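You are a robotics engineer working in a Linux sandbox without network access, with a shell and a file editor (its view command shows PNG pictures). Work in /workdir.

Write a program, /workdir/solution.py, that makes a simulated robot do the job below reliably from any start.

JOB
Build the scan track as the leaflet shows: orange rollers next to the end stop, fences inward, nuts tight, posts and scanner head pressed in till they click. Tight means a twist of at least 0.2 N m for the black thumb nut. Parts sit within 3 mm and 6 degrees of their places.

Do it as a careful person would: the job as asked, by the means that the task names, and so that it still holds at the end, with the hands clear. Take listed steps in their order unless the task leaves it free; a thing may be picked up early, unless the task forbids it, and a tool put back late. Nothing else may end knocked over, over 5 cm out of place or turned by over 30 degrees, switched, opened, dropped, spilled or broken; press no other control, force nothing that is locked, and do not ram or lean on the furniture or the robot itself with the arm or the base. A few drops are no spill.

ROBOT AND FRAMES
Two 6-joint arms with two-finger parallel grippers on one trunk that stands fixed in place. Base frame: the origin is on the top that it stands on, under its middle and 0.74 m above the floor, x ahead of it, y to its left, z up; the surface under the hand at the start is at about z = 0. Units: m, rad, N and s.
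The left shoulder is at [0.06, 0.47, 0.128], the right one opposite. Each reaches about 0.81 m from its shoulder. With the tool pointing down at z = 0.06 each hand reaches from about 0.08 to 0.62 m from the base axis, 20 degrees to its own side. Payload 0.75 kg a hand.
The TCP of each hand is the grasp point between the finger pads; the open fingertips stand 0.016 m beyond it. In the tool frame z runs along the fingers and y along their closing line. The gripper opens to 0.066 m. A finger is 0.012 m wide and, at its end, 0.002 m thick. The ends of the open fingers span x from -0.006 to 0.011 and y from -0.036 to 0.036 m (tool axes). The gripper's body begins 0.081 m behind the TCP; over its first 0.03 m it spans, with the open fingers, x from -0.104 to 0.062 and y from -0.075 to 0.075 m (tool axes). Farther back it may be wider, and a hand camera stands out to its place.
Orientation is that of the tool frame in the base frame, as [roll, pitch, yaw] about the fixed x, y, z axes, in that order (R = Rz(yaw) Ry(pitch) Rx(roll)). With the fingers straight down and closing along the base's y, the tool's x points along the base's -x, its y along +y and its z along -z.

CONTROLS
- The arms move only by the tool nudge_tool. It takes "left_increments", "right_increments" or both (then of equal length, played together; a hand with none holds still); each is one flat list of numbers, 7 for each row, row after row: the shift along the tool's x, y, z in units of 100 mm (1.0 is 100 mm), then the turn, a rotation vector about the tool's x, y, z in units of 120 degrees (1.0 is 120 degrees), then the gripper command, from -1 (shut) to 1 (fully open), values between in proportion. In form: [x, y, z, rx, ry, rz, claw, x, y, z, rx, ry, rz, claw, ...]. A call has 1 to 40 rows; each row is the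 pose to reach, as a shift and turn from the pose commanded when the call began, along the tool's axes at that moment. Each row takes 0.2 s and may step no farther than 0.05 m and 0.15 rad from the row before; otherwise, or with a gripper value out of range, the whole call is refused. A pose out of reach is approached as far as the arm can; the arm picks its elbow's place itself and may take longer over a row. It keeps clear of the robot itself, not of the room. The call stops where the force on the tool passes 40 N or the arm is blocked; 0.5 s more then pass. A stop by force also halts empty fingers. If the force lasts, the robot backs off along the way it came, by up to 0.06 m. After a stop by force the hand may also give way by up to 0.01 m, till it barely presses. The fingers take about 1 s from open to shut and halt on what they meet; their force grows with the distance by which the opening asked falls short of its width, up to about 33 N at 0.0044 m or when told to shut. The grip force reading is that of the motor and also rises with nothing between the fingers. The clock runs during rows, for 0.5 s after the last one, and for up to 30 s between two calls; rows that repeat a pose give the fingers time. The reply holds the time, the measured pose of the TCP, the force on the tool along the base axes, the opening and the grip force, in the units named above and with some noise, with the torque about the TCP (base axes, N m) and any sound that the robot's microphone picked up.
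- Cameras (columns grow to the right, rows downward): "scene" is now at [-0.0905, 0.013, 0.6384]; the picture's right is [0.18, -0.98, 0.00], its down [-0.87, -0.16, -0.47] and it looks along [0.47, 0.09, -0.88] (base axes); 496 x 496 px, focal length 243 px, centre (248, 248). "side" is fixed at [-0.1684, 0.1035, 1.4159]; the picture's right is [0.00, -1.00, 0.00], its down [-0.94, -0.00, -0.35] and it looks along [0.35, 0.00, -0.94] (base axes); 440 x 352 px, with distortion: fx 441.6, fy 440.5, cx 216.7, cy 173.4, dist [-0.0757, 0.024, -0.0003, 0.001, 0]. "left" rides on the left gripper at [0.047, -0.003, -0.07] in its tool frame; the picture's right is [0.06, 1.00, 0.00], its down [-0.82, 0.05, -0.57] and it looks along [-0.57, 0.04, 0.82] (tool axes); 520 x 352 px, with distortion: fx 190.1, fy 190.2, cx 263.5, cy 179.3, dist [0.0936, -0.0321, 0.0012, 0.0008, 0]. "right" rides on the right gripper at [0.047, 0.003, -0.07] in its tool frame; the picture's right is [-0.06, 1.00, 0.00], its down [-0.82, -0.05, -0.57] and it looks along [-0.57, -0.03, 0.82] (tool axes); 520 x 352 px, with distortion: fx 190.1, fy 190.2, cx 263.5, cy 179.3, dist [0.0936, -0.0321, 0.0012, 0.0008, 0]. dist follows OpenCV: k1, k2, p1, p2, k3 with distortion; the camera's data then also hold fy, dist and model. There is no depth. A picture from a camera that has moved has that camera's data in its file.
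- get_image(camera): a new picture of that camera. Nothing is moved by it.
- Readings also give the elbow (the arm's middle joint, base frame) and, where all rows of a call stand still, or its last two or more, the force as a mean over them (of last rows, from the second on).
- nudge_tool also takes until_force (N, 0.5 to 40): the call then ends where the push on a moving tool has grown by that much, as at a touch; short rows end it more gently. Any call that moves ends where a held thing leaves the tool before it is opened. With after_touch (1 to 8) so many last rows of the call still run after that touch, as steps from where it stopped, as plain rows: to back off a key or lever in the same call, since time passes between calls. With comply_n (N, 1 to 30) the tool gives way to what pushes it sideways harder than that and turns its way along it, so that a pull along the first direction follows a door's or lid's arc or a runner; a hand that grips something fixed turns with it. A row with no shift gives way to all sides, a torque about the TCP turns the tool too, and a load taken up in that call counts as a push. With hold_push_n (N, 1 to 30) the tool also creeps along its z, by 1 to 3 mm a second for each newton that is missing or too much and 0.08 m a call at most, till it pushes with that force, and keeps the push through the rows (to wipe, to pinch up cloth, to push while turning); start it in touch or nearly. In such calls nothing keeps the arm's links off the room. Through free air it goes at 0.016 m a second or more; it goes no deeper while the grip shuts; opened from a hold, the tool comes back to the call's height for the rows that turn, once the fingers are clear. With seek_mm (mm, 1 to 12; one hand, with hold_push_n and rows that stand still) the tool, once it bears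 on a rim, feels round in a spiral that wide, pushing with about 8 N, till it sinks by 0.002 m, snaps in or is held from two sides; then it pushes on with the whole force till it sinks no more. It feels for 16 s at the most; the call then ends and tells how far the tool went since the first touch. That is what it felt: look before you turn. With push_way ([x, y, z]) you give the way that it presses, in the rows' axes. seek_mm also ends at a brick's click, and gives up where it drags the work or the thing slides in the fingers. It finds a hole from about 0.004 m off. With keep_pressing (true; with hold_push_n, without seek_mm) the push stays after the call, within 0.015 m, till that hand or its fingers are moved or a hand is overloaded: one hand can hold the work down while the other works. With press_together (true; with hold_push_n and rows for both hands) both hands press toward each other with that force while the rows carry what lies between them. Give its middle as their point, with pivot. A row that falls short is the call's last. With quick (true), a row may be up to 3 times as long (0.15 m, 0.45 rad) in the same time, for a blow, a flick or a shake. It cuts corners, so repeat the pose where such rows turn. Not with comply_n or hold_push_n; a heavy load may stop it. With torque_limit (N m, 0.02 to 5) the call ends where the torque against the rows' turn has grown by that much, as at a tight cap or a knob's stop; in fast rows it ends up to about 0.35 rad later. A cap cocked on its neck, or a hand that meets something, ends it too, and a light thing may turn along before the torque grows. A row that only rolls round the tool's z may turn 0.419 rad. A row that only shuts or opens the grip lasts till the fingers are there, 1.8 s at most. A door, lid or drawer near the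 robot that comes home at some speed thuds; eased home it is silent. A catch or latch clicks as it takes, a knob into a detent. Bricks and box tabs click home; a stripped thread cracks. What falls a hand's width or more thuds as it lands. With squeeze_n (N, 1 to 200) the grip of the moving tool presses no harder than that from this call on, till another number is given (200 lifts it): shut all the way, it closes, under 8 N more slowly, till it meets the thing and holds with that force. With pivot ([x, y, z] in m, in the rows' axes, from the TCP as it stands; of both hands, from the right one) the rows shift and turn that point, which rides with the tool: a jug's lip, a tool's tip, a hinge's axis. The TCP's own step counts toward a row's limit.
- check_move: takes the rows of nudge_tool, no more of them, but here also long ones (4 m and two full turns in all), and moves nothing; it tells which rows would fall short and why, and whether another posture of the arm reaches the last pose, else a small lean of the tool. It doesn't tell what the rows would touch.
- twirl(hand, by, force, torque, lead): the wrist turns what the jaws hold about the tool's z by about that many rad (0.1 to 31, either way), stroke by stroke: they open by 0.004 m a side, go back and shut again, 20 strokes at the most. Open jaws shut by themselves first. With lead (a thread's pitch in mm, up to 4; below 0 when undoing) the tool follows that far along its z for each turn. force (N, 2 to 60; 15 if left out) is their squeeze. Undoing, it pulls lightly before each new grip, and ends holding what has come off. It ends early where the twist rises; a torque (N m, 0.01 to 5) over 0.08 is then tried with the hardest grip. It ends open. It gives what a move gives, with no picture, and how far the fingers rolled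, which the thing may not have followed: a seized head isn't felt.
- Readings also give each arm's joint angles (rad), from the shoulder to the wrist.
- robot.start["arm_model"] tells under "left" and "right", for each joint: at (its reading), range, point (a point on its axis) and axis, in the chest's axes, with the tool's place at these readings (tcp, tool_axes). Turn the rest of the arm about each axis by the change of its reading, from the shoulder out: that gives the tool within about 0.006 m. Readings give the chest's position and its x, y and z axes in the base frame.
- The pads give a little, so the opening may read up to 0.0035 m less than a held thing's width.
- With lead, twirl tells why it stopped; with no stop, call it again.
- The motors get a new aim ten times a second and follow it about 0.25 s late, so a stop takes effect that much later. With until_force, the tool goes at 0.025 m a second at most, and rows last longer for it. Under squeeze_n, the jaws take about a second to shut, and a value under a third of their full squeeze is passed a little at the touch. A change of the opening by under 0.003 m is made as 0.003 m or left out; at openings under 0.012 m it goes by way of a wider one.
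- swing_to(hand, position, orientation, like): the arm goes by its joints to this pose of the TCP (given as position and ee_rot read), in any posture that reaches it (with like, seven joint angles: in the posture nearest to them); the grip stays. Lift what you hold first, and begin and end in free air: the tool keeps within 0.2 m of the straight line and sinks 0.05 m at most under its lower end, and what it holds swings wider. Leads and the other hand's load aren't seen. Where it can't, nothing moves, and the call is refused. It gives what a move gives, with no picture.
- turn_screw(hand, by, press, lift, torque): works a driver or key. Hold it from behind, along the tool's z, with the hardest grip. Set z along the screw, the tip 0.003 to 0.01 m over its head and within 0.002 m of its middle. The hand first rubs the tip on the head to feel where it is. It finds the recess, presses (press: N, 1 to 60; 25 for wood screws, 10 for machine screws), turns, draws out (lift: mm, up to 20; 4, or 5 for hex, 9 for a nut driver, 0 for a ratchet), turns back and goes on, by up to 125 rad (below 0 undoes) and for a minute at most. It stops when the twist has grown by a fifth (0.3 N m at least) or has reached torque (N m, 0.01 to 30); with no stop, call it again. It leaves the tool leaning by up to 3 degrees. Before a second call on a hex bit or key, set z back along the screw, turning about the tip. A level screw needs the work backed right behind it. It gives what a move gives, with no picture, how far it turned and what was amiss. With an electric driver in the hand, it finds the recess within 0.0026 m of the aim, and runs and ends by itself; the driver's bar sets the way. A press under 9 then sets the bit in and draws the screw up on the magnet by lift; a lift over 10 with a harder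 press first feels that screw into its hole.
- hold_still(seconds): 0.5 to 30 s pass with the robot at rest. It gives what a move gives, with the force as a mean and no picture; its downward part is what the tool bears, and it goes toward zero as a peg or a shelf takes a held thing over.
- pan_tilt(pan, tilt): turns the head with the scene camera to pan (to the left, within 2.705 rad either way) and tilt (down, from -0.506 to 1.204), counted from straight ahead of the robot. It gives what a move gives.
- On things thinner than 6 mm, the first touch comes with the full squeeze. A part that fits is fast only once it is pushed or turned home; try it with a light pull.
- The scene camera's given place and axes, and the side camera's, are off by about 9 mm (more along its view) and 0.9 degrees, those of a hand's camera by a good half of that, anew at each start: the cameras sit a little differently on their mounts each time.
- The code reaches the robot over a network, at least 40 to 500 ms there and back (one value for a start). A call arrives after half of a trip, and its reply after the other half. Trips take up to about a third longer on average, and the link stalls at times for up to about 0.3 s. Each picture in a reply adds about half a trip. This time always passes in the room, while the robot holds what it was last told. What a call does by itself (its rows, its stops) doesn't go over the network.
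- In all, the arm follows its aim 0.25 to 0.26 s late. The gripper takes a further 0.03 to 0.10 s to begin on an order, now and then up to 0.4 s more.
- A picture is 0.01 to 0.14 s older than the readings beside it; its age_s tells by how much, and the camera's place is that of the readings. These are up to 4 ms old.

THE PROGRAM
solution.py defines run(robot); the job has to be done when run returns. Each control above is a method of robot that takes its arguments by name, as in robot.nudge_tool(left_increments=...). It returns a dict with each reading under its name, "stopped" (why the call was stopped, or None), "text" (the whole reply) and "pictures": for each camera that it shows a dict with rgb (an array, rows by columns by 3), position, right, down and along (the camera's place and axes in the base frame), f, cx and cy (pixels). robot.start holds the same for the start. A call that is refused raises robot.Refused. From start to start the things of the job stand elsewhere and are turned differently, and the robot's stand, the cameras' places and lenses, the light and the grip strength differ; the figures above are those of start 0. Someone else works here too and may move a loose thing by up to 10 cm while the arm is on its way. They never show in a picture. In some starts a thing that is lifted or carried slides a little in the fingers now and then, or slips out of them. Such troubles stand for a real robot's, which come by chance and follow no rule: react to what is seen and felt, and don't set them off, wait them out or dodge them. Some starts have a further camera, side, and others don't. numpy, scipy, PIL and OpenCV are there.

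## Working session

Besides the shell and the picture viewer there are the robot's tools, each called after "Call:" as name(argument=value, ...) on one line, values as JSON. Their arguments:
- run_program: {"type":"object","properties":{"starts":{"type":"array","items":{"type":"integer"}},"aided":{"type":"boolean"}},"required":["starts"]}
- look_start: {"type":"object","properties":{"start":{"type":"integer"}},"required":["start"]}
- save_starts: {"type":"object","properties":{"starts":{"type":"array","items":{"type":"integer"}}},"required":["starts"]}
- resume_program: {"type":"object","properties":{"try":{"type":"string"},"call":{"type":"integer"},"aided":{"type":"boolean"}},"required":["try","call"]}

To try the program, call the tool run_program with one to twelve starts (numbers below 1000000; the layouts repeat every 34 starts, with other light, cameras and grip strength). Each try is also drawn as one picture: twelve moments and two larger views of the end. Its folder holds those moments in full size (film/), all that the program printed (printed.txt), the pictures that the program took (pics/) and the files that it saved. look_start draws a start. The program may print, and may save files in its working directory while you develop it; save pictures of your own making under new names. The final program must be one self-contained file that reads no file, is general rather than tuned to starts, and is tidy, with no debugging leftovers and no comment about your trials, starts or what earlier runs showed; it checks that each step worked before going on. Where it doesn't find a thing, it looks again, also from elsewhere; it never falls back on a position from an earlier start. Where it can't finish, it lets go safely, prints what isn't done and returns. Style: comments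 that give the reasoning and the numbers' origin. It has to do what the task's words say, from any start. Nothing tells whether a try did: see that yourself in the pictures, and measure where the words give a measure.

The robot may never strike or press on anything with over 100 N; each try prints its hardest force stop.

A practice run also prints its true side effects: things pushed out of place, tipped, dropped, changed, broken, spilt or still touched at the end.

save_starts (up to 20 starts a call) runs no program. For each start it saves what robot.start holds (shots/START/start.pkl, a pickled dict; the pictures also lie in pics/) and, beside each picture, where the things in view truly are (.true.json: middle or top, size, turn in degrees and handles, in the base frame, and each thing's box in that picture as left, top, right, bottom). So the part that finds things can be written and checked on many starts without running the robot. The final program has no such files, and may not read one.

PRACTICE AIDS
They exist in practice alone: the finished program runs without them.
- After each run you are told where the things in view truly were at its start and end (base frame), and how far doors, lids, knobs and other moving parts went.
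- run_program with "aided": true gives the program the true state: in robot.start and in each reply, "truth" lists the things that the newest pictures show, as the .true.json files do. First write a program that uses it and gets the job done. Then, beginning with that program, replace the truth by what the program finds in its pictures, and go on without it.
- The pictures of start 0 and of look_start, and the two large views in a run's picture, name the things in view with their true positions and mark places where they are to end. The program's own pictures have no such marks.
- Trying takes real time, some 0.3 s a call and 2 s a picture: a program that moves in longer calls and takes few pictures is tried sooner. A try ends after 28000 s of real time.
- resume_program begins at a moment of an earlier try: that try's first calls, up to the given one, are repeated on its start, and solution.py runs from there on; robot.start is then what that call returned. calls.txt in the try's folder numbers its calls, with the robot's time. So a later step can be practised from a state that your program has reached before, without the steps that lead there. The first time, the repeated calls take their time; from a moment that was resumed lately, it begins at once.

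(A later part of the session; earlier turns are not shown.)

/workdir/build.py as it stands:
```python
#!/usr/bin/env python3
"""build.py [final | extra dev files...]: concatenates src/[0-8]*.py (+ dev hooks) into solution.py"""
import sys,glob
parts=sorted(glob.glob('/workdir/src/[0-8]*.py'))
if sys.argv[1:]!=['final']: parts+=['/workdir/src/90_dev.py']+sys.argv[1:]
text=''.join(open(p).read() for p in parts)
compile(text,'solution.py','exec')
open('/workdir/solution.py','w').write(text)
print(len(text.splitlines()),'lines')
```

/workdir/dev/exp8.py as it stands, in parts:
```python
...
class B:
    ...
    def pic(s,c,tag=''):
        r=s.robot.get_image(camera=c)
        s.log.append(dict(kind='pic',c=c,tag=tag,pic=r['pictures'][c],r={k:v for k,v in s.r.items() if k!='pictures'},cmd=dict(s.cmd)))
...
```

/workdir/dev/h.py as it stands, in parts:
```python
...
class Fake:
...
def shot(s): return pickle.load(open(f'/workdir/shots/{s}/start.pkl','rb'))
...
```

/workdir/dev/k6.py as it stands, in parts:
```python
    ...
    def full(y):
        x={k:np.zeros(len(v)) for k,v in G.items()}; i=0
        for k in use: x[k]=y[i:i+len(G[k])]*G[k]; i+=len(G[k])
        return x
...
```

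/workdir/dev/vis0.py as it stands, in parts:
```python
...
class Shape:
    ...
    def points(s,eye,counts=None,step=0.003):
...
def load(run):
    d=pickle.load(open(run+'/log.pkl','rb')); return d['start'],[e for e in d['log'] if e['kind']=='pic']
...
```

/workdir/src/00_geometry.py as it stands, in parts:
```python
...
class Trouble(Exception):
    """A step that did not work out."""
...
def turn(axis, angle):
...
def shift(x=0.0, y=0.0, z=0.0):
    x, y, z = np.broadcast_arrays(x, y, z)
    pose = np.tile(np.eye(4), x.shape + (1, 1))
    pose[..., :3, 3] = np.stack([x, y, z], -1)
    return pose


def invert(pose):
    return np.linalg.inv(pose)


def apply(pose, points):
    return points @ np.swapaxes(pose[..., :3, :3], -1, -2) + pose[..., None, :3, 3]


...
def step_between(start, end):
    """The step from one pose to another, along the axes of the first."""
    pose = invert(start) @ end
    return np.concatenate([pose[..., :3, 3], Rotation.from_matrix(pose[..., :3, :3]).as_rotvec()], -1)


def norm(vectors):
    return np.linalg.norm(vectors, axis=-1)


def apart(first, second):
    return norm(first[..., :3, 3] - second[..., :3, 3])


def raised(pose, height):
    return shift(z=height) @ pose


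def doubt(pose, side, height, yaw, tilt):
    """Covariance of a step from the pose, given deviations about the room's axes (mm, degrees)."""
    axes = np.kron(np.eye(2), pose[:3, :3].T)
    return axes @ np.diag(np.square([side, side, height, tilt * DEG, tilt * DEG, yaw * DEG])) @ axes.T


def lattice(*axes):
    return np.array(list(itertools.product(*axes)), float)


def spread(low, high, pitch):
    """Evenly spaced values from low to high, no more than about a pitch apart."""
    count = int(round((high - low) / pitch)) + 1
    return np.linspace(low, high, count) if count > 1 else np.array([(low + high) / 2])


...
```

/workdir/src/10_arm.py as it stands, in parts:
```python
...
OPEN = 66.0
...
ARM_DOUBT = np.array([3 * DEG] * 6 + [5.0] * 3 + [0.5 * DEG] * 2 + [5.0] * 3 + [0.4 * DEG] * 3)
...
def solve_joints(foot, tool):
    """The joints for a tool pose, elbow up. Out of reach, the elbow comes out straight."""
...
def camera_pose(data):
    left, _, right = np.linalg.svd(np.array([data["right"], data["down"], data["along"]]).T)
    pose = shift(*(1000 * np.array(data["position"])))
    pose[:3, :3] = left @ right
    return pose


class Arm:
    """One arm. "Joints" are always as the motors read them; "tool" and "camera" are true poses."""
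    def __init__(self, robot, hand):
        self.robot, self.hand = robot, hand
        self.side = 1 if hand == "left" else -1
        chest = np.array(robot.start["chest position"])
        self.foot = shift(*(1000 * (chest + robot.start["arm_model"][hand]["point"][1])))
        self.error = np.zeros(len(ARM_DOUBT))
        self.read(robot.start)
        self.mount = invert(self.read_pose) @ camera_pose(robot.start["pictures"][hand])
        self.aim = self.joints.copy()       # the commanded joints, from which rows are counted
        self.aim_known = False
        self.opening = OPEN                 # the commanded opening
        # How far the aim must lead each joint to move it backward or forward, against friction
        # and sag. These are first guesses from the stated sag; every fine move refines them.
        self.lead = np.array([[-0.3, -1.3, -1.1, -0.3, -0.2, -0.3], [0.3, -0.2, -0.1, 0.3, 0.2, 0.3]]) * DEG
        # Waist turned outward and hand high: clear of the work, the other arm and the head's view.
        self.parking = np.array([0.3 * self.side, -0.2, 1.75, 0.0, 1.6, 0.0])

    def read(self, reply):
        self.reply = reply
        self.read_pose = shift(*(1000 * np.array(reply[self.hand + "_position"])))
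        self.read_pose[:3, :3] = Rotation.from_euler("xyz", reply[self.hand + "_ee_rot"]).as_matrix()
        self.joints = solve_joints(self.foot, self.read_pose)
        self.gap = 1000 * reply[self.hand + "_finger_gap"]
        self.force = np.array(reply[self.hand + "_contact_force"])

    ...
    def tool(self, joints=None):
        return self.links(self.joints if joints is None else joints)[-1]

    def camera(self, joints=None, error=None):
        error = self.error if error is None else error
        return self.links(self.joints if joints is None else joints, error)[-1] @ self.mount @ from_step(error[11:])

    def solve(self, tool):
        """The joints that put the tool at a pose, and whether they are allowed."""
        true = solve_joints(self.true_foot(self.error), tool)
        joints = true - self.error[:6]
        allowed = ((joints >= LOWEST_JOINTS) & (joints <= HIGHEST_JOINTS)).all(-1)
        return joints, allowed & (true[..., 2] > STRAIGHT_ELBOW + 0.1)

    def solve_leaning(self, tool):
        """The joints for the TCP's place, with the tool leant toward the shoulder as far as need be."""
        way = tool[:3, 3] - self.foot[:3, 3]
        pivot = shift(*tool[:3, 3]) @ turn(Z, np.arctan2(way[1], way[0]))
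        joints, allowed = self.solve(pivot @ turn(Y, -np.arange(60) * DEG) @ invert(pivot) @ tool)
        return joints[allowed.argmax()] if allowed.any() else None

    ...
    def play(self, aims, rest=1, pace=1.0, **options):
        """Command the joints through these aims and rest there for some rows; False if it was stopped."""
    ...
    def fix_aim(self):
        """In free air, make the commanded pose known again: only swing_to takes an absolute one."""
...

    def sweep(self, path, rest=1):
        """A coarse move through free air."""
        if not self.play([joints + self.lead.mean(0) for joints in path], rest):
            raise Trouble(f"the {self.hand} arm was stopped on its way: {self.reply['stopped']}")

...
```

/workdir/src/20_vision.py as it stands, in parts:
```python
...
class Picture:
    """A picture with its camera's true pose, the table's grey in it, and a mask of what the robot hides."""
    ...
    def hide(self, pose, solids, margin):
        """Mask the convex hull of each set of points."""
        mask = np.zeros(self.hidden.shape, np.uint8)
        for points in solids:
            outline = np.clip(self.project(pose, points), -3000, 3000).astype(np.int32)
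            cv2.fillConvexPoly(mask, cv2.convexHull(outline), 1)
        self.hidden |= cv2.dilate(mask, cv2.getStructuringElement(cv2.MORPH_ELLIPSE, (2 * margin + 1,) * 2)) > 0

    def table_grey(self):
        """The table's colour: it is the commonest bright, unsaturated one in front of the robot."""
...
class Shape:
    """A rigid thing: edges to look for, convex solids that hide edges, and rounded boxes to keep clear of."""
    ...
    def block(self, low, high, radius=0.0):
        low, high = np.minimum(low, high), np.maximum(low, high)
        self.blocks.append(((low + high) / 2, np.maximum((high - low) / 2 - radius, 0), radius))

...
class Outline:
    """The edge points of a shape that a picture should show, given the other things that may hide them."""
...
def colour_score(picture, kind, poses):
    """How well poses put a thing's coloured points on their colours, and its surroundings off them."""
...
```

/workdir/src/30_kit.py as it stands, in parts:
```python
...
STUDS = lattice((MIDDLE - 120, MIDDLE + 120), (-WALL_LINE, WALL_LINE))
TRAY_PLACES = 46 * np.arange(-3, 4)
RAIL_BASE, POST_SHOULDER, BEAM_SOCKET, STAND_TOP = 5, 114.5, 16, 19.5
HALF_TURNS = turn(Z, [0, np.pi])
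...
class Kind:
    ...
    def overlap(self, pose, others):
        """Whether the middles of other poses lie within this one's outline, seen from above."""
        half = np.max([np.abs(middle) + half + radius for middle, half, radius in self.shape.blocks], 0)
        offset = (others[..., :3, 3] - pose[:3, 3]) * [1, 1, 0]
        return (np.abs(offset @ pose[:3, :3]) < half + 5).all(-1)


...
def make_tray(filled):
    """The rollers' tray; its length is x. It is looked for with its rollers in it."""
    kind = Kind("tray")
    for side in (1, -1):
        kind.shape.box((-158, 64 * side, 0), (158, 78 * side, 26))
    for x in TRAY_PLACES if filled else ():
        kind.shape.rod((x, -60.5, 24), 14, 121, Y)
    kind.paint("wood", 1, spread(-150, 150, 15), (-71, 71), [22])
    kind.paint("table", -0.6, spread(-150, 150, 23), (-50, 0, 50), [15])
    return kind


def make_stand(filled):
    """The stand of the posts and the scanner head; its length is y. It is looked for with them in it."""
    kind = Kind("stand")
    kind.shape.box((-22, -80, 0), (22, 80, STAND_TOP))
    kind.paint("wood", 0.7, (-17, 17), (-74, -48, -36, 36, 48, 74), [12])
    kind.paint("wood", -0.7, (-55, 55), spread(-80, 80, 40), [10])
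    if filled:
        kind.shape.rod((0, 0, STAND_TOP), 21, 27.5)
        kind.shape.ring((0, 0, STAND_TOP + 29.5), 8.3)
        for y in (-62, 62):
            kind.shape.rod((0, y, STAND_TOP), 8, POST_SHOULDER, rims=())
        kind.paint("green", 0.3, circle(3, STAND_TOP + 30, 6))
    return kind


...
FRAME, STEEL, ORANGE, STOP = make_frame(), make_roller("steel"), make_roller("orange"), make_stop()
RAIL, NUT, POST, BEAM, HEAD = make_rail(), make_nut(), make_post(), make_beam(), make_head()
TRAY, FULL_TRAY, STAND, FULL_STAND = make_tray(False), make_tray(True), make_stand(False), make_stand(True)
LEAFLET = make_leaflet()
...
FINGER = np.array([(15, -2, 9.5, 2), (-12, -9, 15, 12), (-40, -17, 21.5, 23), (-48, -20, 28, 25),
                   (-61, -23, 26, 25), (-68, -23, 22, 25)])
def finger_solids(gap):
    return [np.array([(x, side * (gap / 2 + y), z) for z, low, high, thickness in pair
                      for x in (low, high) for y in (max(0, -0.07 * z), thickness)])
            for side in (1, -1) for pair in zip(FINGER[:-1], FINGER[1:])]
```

View /workdir/runs/004_start0/pics/011_left.png

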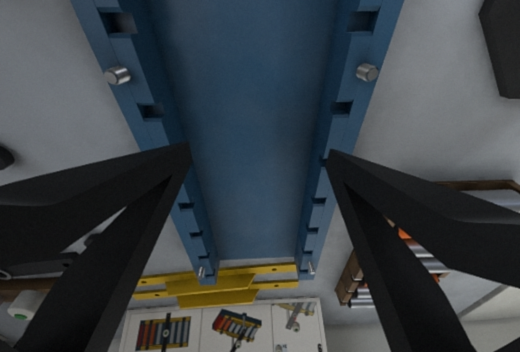

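```bash
cd /workdir && cat > src/40_bench.py <<'EOF'


# --------------------------------------------------------------------------------- the bench

class Part:
    """A thing on the bench. Its pose is kept relative to its carrier: another part, an arm or none."""

    def __init__(self, kind, pose, covariance=None, carrier=None):
        self.kind, self.covariance, self.seated = kind, covariance, False
        self.put(pose, carrier)

    def put(self, pose, carrier):
        self.carrier = carrier
        self.local = invert(carrier.pose) @ pose if carrier else pose

    @property
    def pose(self):
        return self.carrier.pose @ self.local if self.carrier else self.local

    def update(self, pose):
        self.put(pose, self.carrier)


def balls(radius, *axes):
    centres = lattice(*axes)
    return np.c_[centres, np.full(len(centres), radius)]


# The hand as balls (x, y, z, radius), from its stated size and from pictures: the fingers' slide,
# the two camera housings, and the wrist. The forearm's balls are given from the wrist back.
HAND_BALLS = np.r_[balls(16, (-24, 0, 24), spread(-64, 64, 18), [-93]), balls(19, (-91, -69, -47), (-12, 12), (-96, -112)),
                   balls(15, (43, 53), [0], (-73, -87)), balls(38, [0], [0], (-135, -165)), balls(58, [0], [0], [-200])]
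FOREARM_BALLS = balls(42, [0], [0], spread(-300, -60, 40))


def hand_balls(gap, held=None):
    """The hand with its fingers, and with what it holds, given as (shape, pose in the tool's frame)."""
    heights = np.array([15, 9, 3, -4, -12, -21, -30, -40, -48, -58, -68])
    low, high, thickness = (np.interp(-heights, -FINGER[:, 0], FINGER[:, k]) for k in (1, 2, 3))
    fingers = [(x, side * (gap / 2 + y), heights[k], 0) for k in range(len(heights)) for side in (1, -1)
               for x in (low[k], (low[k] + high[k]) / 2, high[k]) for y in (0, thickness[k])]
    return np.r_[HAND_BALLS, fingers, shape_balls(*held) if held else np.zeros((0, 4))]


def shape_balls(shape, pose):
    some = np.concatenate([balls(radius, *[spread(m - h, m + h, 15) if h < 7 else np.linspace(m - h, m + h, 2 + int(h / 8))
                                           for m, h in zip(middle, half)]) for middle, half, radius in shape.blocks])
    return np.c_[apply(pose, some[:, :3]), some[:, 3]]


def clearance(centres, radii, obstacles, table=True):
    """The least distance from each set of balls to the obstacles, (shape, pose) each, and the table."""
    least = (centres[..., 2] - radii).min(-1) if table else np.full(centres.shape[:-2], np.inf)
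    for shape, pose in obstacles:
        local = (centres - pose[:3, 3]) @ pose[:3, :3]
        for middle, half, radius in shape.blocks:
            out = np.abs(local - middle) - half
            distance = norm(np.maximum(out, 0)) + np.minimum(out.max(-1), 0) - radius - radii
            least = np.minimum(least, distance.min(-1))
    return least


def arm_balls(arm, joints, hand):
    links = arm.links(joints)
    return (np.concatenate([apply(links[-1], hand[:, :3]), apply(links[3], FOREARM_BALLS[:, :3])], -2),
            np.r_[hand[:, 3], FOREARM_BALLS[:, 3]])


def within_reach(points):
    """Where the job's things can lie: ahead of the trunk, between the arms' feet and their reach."""
    return (points[:, 0] > 40) & (points[:, 0] < 760) & (np.abs(points[:, 1]) < 600)


class Bench:
    """What is known of the things on the table, and moves that keep clear of them."""

    def __init__(self, robot):
        self.robot = robot
        self.arms = [Arm(robot, hand) for hand in ("left", "right")]
        self.parts, self.greys = [], {}
        self.scene_error = np.eye(4)
        self.trunk = Shape()        # the head's pole and the arms' feet, as the head's camera shows them
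        self.trunk.rod((0, 0, 0), 40, 900)
        for arm in self.arms:
            x, y = arm.foot[:2, 3]
            self.trunk.block((x - 105, y - 105, 0), (x + 105, y + 105, 20))
            self.trunk.block((x - 70, y - 70, 0), (x + 70, y + 70, 170))

    def of_kind(self, *kinds):
        return [part for part in self.parts if part.kind in kinds]

    def held_by(self, arm):
        return next((part for part in self.parts if part.carrier is arm), None)

    def others(self, *left_out):
        return [(part.kind.shape, part.pose) for part in self.parts if part not in left_out]

    def obstacles(self, *left_out):
        return self.others(*left_out) + [(self.trunk, np.eye(4))]

    def picture(self, camera):
        data = self.robot.get_image(camera=camera)["pictures"][camera]
        arm = next((arm for arm in self.arms if arm.hand == camera), None)
        if arm:
            arm.joints = solve_joints(arm.foot, camera_pose(data) @ invert(arm.mount))
            picture = Picture(data, arm.camera())
            picture.hide(arm.pose, finger_solids(arm.gap), 4)
        else:
            picture = Picture(data, camera_pose(data) @ (self.scene_error if camera == "scene" else np.eye(4)))
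            cube = lattice(*[(-0.8, 0.8)] * 3)
            for each in self.arms:
                centres, radii = arm_balls(each, each.joints, np.r_[HAND_BALLS, balls(25, [0], (-40, 40), (-10, -50))])
                picture.hide(np.eye(4), [centre + radius * cube for centre, radius in zip(centres, radii)], 3)
        if camera not in self.greys:
            self.greys[camera] = picture.table_grey()
        picture.grey = self.greys[camera]
        return picture

    def route(self, arm, goal):
        """Joints to pass on the way to the goal: straight if that is clear, else over the lowest clear detour."""
        part = self.held_by(arm)
        hand = hand_balls(max(arm.gap, arm.opening), part and (part.kind.shape, part.local))
        obstacles = self.obstacles(part)
        ends = np.array([arm.joints, goal])
        tools = arm.tool(ends)
        room = clearance(*arm_balls(arm, ends, hand), obstacles)

        def shortfall(path):
            joints = np.concatenate([np.linspace(a, b, 3 + int(np.abs(b - a).max() / 0.04))
                                     for a, b in zip([arm.joints] + path, path)])
            # 30 mm cover the sag and the cut corners; the ends may be tighter, as they are.
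            from_ends = apart(arm.tool(joints)[:, None], tools)
            needed = np.minimum(30, (room - 2 + 0.3 * from_ends).min(1))
            return (needed - clearance(*arm_balls(arm, joints, hand), obstacles)).max()

        def paths():
            yield [goal]
            climbs = []
            for lift in (0, 35, 70, 110, 160, 220):
                tops = [arm.solve_leaning(raised(tool, tools[:, 2, 3].max() + lift - tool[2, 3])) for tool in tools]
                if all(top is not None for top in tops):
                    climbs.append(tops)
                    yield tops + [goal]
            for up, down in climbs[1:]:
                # Draw the arm in, and let the wrist roll only there.
                inward = [np.r_[top[0], arm.parking[1:5], top[5]] for top in (up, down)]
                yield [up] + inward + [down, goal]
                for waist in np.linspace(up[0], down[0], 3):
                    yield [up] + [np.r_[waist, joints[1:]] for joints in inward] + [down, goal]

        tried = []
        for path in paths():
            tried.append((shortfall(path), path))
            if tried[-1][0] <= 0:
                break
        worst, path = min(tried, key=lambda entry: entry[0])
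        if worst > 12:
            raise Trouble(f"no clear way for the {arm.hand} arm")
        return path

    def travel(self, arm, goal):
        """Bring an arm to these joints through free air, with the other one out of the way."""
        for other in self.arms:
            if other is not arm:
                self.park(other)
        arm.fix_aim()
        arm.sweep(self.route(arm, goal))

    def park(self, arm):
        if np.abs(arm.joints - arm.parking).max() > 0.1:
            arm.fix_aim()
            arm.sweep(self.route(arm, arm.parking))
EOF
cat > src/50_survey.py <<'EOF'


# -------------------------------------------------------------------- survey and calibration

HEAD_VIEWS = ((0.1, 1.0), (0.55, 1.0), (-0.4, 1.0), (0.1, 1.2))     # pan and tilt; the first shows the whole bench


def overviews(bench):
    """Pictures of the whole bench with the arms parked: from the head, turned several ways, and from the side."""
    for arm in bench.arms:
        bench.park(arm)
    for pan, tilt in HEAD_VIEWS:
        bench.robot.pan_tilt(pan=pan, tilt=tilt)
        yield bench.picture("scene")
    if "side" in bench.robot.start["pictures"]:
        yield bench.picture("side")


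def spot(bench, picture, kind, count):
    """Add up to count things of a kind that the picture shows and that are not yet known."""
    flat = [part for part in bench.parts if part.kind in (FRAME, TRAY, STAND, LEAFLET, BEAM, kind)]

    def free(points):
        taken = [part.kind.overlap(part.pose, shift(*points.T)) for part in flat]
        return within_reach(points) & ~np.any(taken, axis=0)

    for fit in detect(picture, {TRAY: FULL_TRAY, STAND: FULL_STAND}.get(kind, kind), count, free, bench.others()):
        part = Part(kind, fit.pose, doubt(fit.pose, 5, 1.5, 2.5, 0.7))
        bench.parts.append(part)
        contents = []
        if kind is TRAY:
            poses = fit.pose @ shift(TRAY_PLACES, 0, TRAY_AXLES) @ turn(Z, np.pi / 2)
            ranks = np.argsort(np.argsort(-colour_score(picture, ORANGE, poses)))
            contents = [(ORANGE if rank < 2 else STEEL, pose) for rank, pose in zip(ranks, poses)]
        if kind is STAND:
            contents = [(POST if y else HEAD, fit.pose @ shift(0, y, STAND_TOP)) for y in STAND_PLACES]
        bench.parts += [Part(each, pose, doubt(pose, 5, 2, 2, 1), part) for each, pose in contents]


def survey(bench):
    """Find everything, the large things first, so that the small ones are not looked for on them."""
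    bench.parts = []
    wanted = ((FRAME, 1), (LEAFLET, 1), (TRAY, 1), (STAND, 1), (RAIL, 2), (STOP, 1), (BEAM, 1), (NUT, 4))
    for picture in overviews(bench):
        for kind, count in wanted:
            if len(bench.of_kind(kind)) < count:
                spot(bench, picture, kind, count - len(bench.of_kind(kind)))
        if all(len(bench.of_kind(kind)) == count for kind, count in wanted):
            break
    if not bench.of_kind(FRAME):
        raise Trouble("the track frame was not found")


class Calibration:
    """Both arms' errors and the frame's place (x, y, yaw), fitted to the hand cameras' views of the frame."""

    def __init__(self, bench):
        self.bench, self.frame = bench, bench.of_kind(FRAME)[0]
        self.surveyed = shift(*self.frame.pose[:2, 3]) @ turn(Z, np.arctan2(*self.frame.pose[1::-1, 0]))
        self.scale = np.r_[ARM_DOUBT, ARM_DOUBT, 12, 12, 2 * DEG]
        self.state, self.covariance = np.zeros(len(self.scale)), np.eye(len(self.scale))
        self.views = {arm: [] for arm in bench.arms}

    def unpack(self, state):
        values = state * self.scale
        errors = dict(zip(self.bench.arms, np.split(values[:-3], 2)))
        return errors, self.surveyed @ shift(*values[-3:-1]) @ turn(Z, values[-1])

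    def frame_in_camera(self, arm, joints, state):
        errors, frame = self.unpack(state)
        return invert(arm.camera(joints, errors[arm])) @ frame

    def slopes(self, arm, joints):
        """How the frame's pose in the camera depends on the state."""
        here = self.frame_in_camera(arm, joints, self.state)
        return np.stack([step_between(here, self.frame_in_camera(arm, joints, self.state + nudge)) / 0.01
                         for nudge in 0.01 * np.eye(len(self.state))], -1)

    def misses(self, state):
        misses = [state]
        for arm, views in self.views.items():
            if views:
                joints, seen, weights = map(np.array, zip(*views))
                steps = (weights @ step_between(seen, self.frame_in_camera(arm, joints, state))[..., None])[..., 0]
                # A view that fits none of the others loses its say.
                misses.append((steps / (1 + (steps ** 2).sum(1, keepdims=True) / 40) ** 0.25).ravel())
        return np.concatenate(misses)

    def candidates(self, arm):
        """Postures of all sorts that point the camera at the frame, well clear of everything."""
        random, count = np.random.default_rng(0), 1500
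        cameras = (turn(Z, random.uniform(-np.pi, np.pi, count)) @ turn(Y, random.uniform(-0.6, 0.9, count))
                   @ turn(X, random.uniform(-0.5, 0.5, count)) @ DOWN @ arm.mount)
        targets = apply(self.frame.pose, random.uniform(-1, 1, (count, 3)) * [110, 50, 0])
        cameras[:, :3, 3] = targets - cameras[:, :3, 2] * random.uniform(230, 400, (count, 1))
        joints, allowed = arm.solve(cameras @ invert(arm.mount))
        joints = joints[allowed & (arm.tool(joints)[:, 2, 3] > 150) & (cameras[:, 2, 2] < -0.7)][:200]
        return joints[clearance(*arm_balls(arm, joints, hand_balls(OPEN)), self.bench.obstacles()) > 70]

    def view(self, arm, joints):
        self.bench.travel(arm, joints)
        picture = self.bench.picture(arm.hand)
        slopes = self.slopes(arm, arm.joints)
        floor = doubt(self.frame.pose, 0.35, 0.35, 0.1, 0.1)       # what the error model leaves unexplained
        fit = measure(picture, FRAME, self.frame.pose, 1.5 * slopes @ self.covariance @ slopes.T + 9 * floor,
                      self.bench.others(self.frame))
        if fit.score < FRAME.least_fit:
            return
        noise = np.linalg.inv(fit.information + 1e-6 * np.eye(6)) + floor
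        self.views[arm].append((arm.joints, invert(picture.pose) @ fit.pose, np.linalg.cholesky(np.linalg.inv(noise)).T))
        result = least_squares(self.misses, self.state, method="lm", xtol=1e-3)
        self.state, self.covariance = result.x, np.linalg.inv(result.jac.T @ result.jac)
        errors, frame = self.unpack(self.state)
        self.frame.update(frame)
        for each, error in errors.items():
            each.error = error

    def run(self, wanted=8):
        for arm in self.bench.arms:
            joints = self.candidates(arm)
            for _ in range(2 * wanted):
                if len(self.views[arm]) == wanted or not len(joints):
                    break
                # Take the view that tells most, for the least travel.
                slopes = self.slopes(arm, joints) / np.repeat([0.5, 0.15 * DEG], 3)[:, None]
                gain = np.linalg.slogdet(np.eye(6) + slopes @ self.covariance @ np.swapaxes(slopes, 1, 2))[1]
                best = np.argmax(gain - 0.3 * np.abs(joints - arm.joints).max(1))
                self.view(arm, joints[best])
                joints = np.delete(joints, best, 0)
            if len(self.views[arm]) < wanted / 2:
                raise Trouble(f"the {arm.hand} arm could not be calibrated")


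def calibrate(bench):
    """Calibrate the arms on the frame, then the head's camera on the frame as the arms found it."""
    Calibration(bench).run()
    frame = bench.of_kind(FRAME)[0]
    picture = next(overviews(bench))
    fit = measure(picture, FRAME, frame.pose, doubt(frame.pose, 14, 12, 2.5, 1.2))
    if fit.score > FRAME.least_fit:
        bench.scene_error = invert(picture.pose) @ frame.pose @ invert(fit.pose) @ picture.pose
EOF
python3 - <<'EOF'
import re
p='/workdir/src/10_arm.py'; s=open(p).read()
s=s.replace('''    def camera(self, joints=None, error=None):''','''    @property
    def pose(self):
        return self.tool()

    def camera(self, joints=None, error=None):''')
s=s.replace('''        if not self.play([joints + self.lead.mean(0) for joints in path], rest):''','''        # Each corner is given twice, or the arm would cut it.
        if not self.play(np.repeat(path, 2, 0) + self.lead.mean(0), rest):''').replace("def sweep(self, path, rest=1):","def sweep(self, path):").replace("self.lead.mean(0), rest):","self.lead.mean(0), 0):")
open(p,'w').write(s)
p='/workdir/src/30_kit.py'; s=open(p).read()
s=s.replace("TRAY_PLACES = 46 * np.arange(-3, 4)\n","TRAY_PLACES, TRAY_AXLES, STAND_PLACES = 46 * np.arange(-3, 4), 24, (-62, 0, 62)\n").replace("(x, -60.5, 24)","(x, -60.5, TRAY_AXLES)").replace("for y in (-62, 62):\n            kind.shape.rod((0, y, STAND_TOP)","for y in STAND_PLACES[::2]:\n            kind.shape.rod((0, y, STAND_TOP)")
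open(p,'w').write(s)
EOF
cat > src/90_dev.py <<'EOF'


# ================================================================ development hooks (not in the final file)
import pickle, os, time, sys, traceback, glob
np.set_printoptions(suppress=True, precision=2, linewidth=200)
DEV = dict(n=0, base=0, pics=0, draw=True, t0=time.time(), depth=0, out='dbg')
KINDS = {name: value for name, value in list(globals().items()) if isinstance(value, Kind)}


def show(T):
    return '(%.1f %.1f %.1f|yaw %.1f tilt %.1f)' % (*T[:3, 3], np.degrees(np.arctan2(T[1, 0], T[0, 0])), np.degrees(np.arccos(np.clip(T[2, 2], -1, 1))))


def show6(s):
    return '[%.1f %.1f %.1f|%.1f %.1f %.1f]' % (*s[:3], *np.degrees(s[3:]))


def log(*a):
    print('#%d' % DEV['n'], *a, flush=True)


class Logged:
    def __init__(self, robot):
        self._r, self.start, self.Refused = robot, robot.start, robot.Refused
        self._f = open('log.pkl', 'wb')
        pickle.dump(('start', None, robot.start), self._f)

    def __getattr__(self, name):
        def call(**kw):
            DEV['n'] += 1
            try:
                r = getattr(self._r, name)(**kw)
            except self.Refused as e:
                log('REFUSED', name, e)
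                pickle.dump((name, kw, str(e)), self._f)
                raise
            s = dict(r)
            if s.get('pictures'):
                s['pictures'] = {c: dict(p, rgb=cv2.imencode('.png', p['rgb'])[1]) for c, p in s['pictures'].items()}
            pickle.dump((name, kw, s), self._f)
            self._f.flush()
            if r.get('stopped'):
                log('STOPPED', name, r['stopped'])
            extra = [l for l in r.get('text', '').splitlines() if not l.startswith(('left_', 'right_', 't:', 'chest', 'head pan'))]
            if extra and name != 'get_image':
                log('TEXT', name, ' | '.join(extra))
            return r
        return call


_measure, _detect = measure, detect


def overlay(picture, kind, prior, fit, others):
    k = 2
    im = picture.rgb.copy()
    im[picture.hidden] = im[picture.hidden] // 2 + np.array([25, 0, 25], np.uint8)
    im = cv2.resize(np.ascontiguousarray(im[..., ::-1]), None, fx=k, fy=k, interpolation=cv2.INTER_CUBIC)
    for pose, col in ((prior, (255, 0, 255)), (fit.pose, (0, 255, 0))):
        for u, v in Outline(picture, kind.shape, pose, others).pixels:
            x, y = int(round((u + .5) * k - .5)), int(round((v + .5) * k - .5))
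            im[y:y + 1 + (col[1] > 0), x:x + 1 + (col[1] > 0)] = col
    cv2.putText(im, '#%d %s %.2f' % (DEV['n'], kind.name, fit.score), (5, 20), 0, 0.7, (0, 255, 255), 2)
    os.makedirs(DEV['out'], exist_ok=True)
    name = '%s/%04d_%s' % (DEV['out'], DEV['n'], kind.name.split()[-1])
    name += '_%d' % len(glob.glob(name + '*'))
    cv2.imwrite(name + '.jpg', im, [cv2.IMWRITE_JPEG_QUALITY, 92])


def measure(picture, kind, prior, covariance, others=()):
    fit = _measure(picture, kind, prior, covariance, others)
    if not DEV['depth']:
        sd = np.sqrt(np.diag(np.linalg.inv(fit.information + np.linalg.inv(covariance))))
        log('  fit', kind.name, show(fit.pose), 'moved', show6(step_between(prior, fit.pose)), 'sd', show6(sd), 'score %.2f col %.2f n %d' % (fit.score, colour_score(picture, kind, fit.pose), fit.count))
        if DEV['draw']:
            overlay(picture, kind, prior, fit, others)
    return fit


def detect(picture, kind, count, allowed, others=()):
    DEV['depth'] += 1
    fits = _detect(picture, kind, count, allowed, others)
    DEV['depth'] -= 1
    log('  detect', kind.name, count, *['%s %.2f' % (show(f.pose), f.score) for f in fits])
    return fits


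class Saver(pickle.Pickler):
    def persistent_id(self, obj):
        if isinstance(obj, Kind):
            return next(n for n, k in KINDS.items() if k is obj)
        if isinstance(obj, Logged) or obj is DEV.get('robot', self):
            return 'robot'
        if isinstance(obj, type) and obj.__name__ in ('Arm', 'Part', 'Bench', 'Shape', 'Job'):
            return 'class ' + obj.__name__


class Loader(pickle.Unpickler):
    def persistent_load(self, pid):
        return DEV['robot'] if pid == 'robot' else globals()[pid[6:]] if pid.startswith('class ') else KINDS[pid]


def checkpoint(obj, tag=''):
    os.makedirs('ck', exist_ok=True)
    with open('ck/%04d.pkl' % DEV['n'], 'wb') as f:
        Saver(f).dump(obj)
    log('CHECKPOINT', tag, 'real %.0f s' % (time.time() - DEV['t0']))


def restore(path):
    DEV['n'] = int(os.path.basename(path)[:4])
    return Loader(open(path, 'rb')).load()


_run = globals().get('run')


def run(robot):
    robot = DEV['robot'] = Logged(robot)
    try:
        globals().get('experiment', _run)(robot)
    except Exception:
        traceback.print_exc(file=sys.stdout)
    log('END real %.0f s' % (time.time() - DEV['t0']))
EOF
cat > dev/e_cal.py <<'EOF'


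def experiment(robot):
    bench = Bench(robot)
    survey(bench)
    cal = Calibration(bench)
    cal.run()
    for a in bench.arms: log(a.hand, np.degrees(a.error[:6]), a.error[6:9], np.degrees(a.error[9:11]), a.error[11:14], np.degrees(a.error[14:]))
    log(cal.misses(cal.state)[37:].reshape(-1, 6))
    frame = bench.of_kind(FRAME)[0]
    picture = next(overviews(bench))
    fit = measure(picture, FRAME, frame.pose, doubt(frame.pose, 14, 12, 2.5, 1.2))
    bench.scene_error = invert(picture.pose) @ frame.pose @ invert(fit.pose) @ picture.pose
    log(show6(step_between(np.eye(4), bench.scene_error)))
    survey(bench)
    checkpoint(bench)
EOF
python3 build.py dev/e_cal.py && cat > dev/t_c.py <<'EOF'
from h import *
st=shot(0); b=Bench(Fake(st)); d=st['pictures']['scene']; pic=Picture(d,camera_pose(d)); pic.grey=pic.table_grey()
for k,n in((FRAME,1),(TRAY,1),(STAND,1),(RAIL,2),(STOP,1),(BEAM,1),(NUT,4)): spot(b,pic,k,n)
for p in b.parts: print(p.kind.name,show(p.pose))
c=Calibration(b)
for a in b.arms:
    t=time.time(); j=c.candidates(a); print(len(j),time.time()-t); print(c.slopes(a,j).shape)
    t=time.time(); print(b.route(a,a.parking),b.route(a,j[0]),time.time()-t, show(a.tool(a.parking)))
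EOF
python3 dev/t_c.py
```

```text
1295 lines
frame (234.7 189.4 -4.0 | yaw 179.1 tilt 0.4)
tray (386.6 425.8 -0.0 | yaw -2.0 tilt 2.0)
steel roller (248.2 431.3 20.2 | yaw 87.9 tilt 2.0)
steel roller (294.1 429.7 21.5 | yaw 87.9 tilt 2.0)
orange roller (340.1 428.0 22.7 | yaw 87.9 tilt 2.0)
steel roller (386.0 426.4 24.0 | yaw 87.9 tilt 2.0)
steel roller (432.0 424.7 25.2 | yaw 87.9 tilt 2.0)
orange roller (477.9 423.1 26.5 | yaw 87.9 tilt 2.0)
steel roller (523.9 421.5 27.7 | yaw 87.9 tilt 2.0)
stand (456.0 -187.0 -0.8 | yaw 178.4 tilt 0.2)
post (457.8 -125.0 18.6 | yaw 178.4 tilt 0.2)
scanner head (456.0 -186.9 18.7 | yaw 178.4 tilt 0.2)
post (454.2 -248.9 18.9 | yaw 178.4 tilt 0.2)
rail (457.0 100.6 -0.1 | yaw -86.7 tilt 0.1)
rail (515.6 96.5 -0.2 | yaw -89.8 tilt 0.1)
end stop (556.9 -191.9 -0.7 | yaw 176.8 tilt 0.2)
beam (393.8 -204.1 -0.6 | yaw -84.9 tilt 0.5)
nut (196.9 -58.1 -0.1 | yaw -26.5 tilt 0.0)
nut (194.6 -137.8 0.1 | yaw 14.3 tilt 0.0)
nut (254.3 -179.1 -0.0 | yaw -65.3 tilt 0.0)
nut (338.3 -35.7 -0.2 | yaw -88.7 tilt 0.0)
164 0.1377706527709961
(164, 6, 37)
[array([ 0.3 , -0.2 ,  1.75,  0.  ,  1.6 ,  0.  ])] [array([-0.71,  0.27,  1.31, -0.54,  1.83, -1.4 ])] 0.03837847709655762 (343.8 557.8 240.4 | yaw -162.8 tilt 179.5)
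51 0.06989097595214844
(51, 6, 37)
[array([-0.3 , -0.2 ,  1.75,  0.  ,  1.6 ,  0.  ])] [array([1.16, 0.67, 0.84, 0.36, 1.16, 1.55])] 0.046176910400390625 (343.8 -557.8 240.4 | yaw 162.8 tilt 179.5)
```

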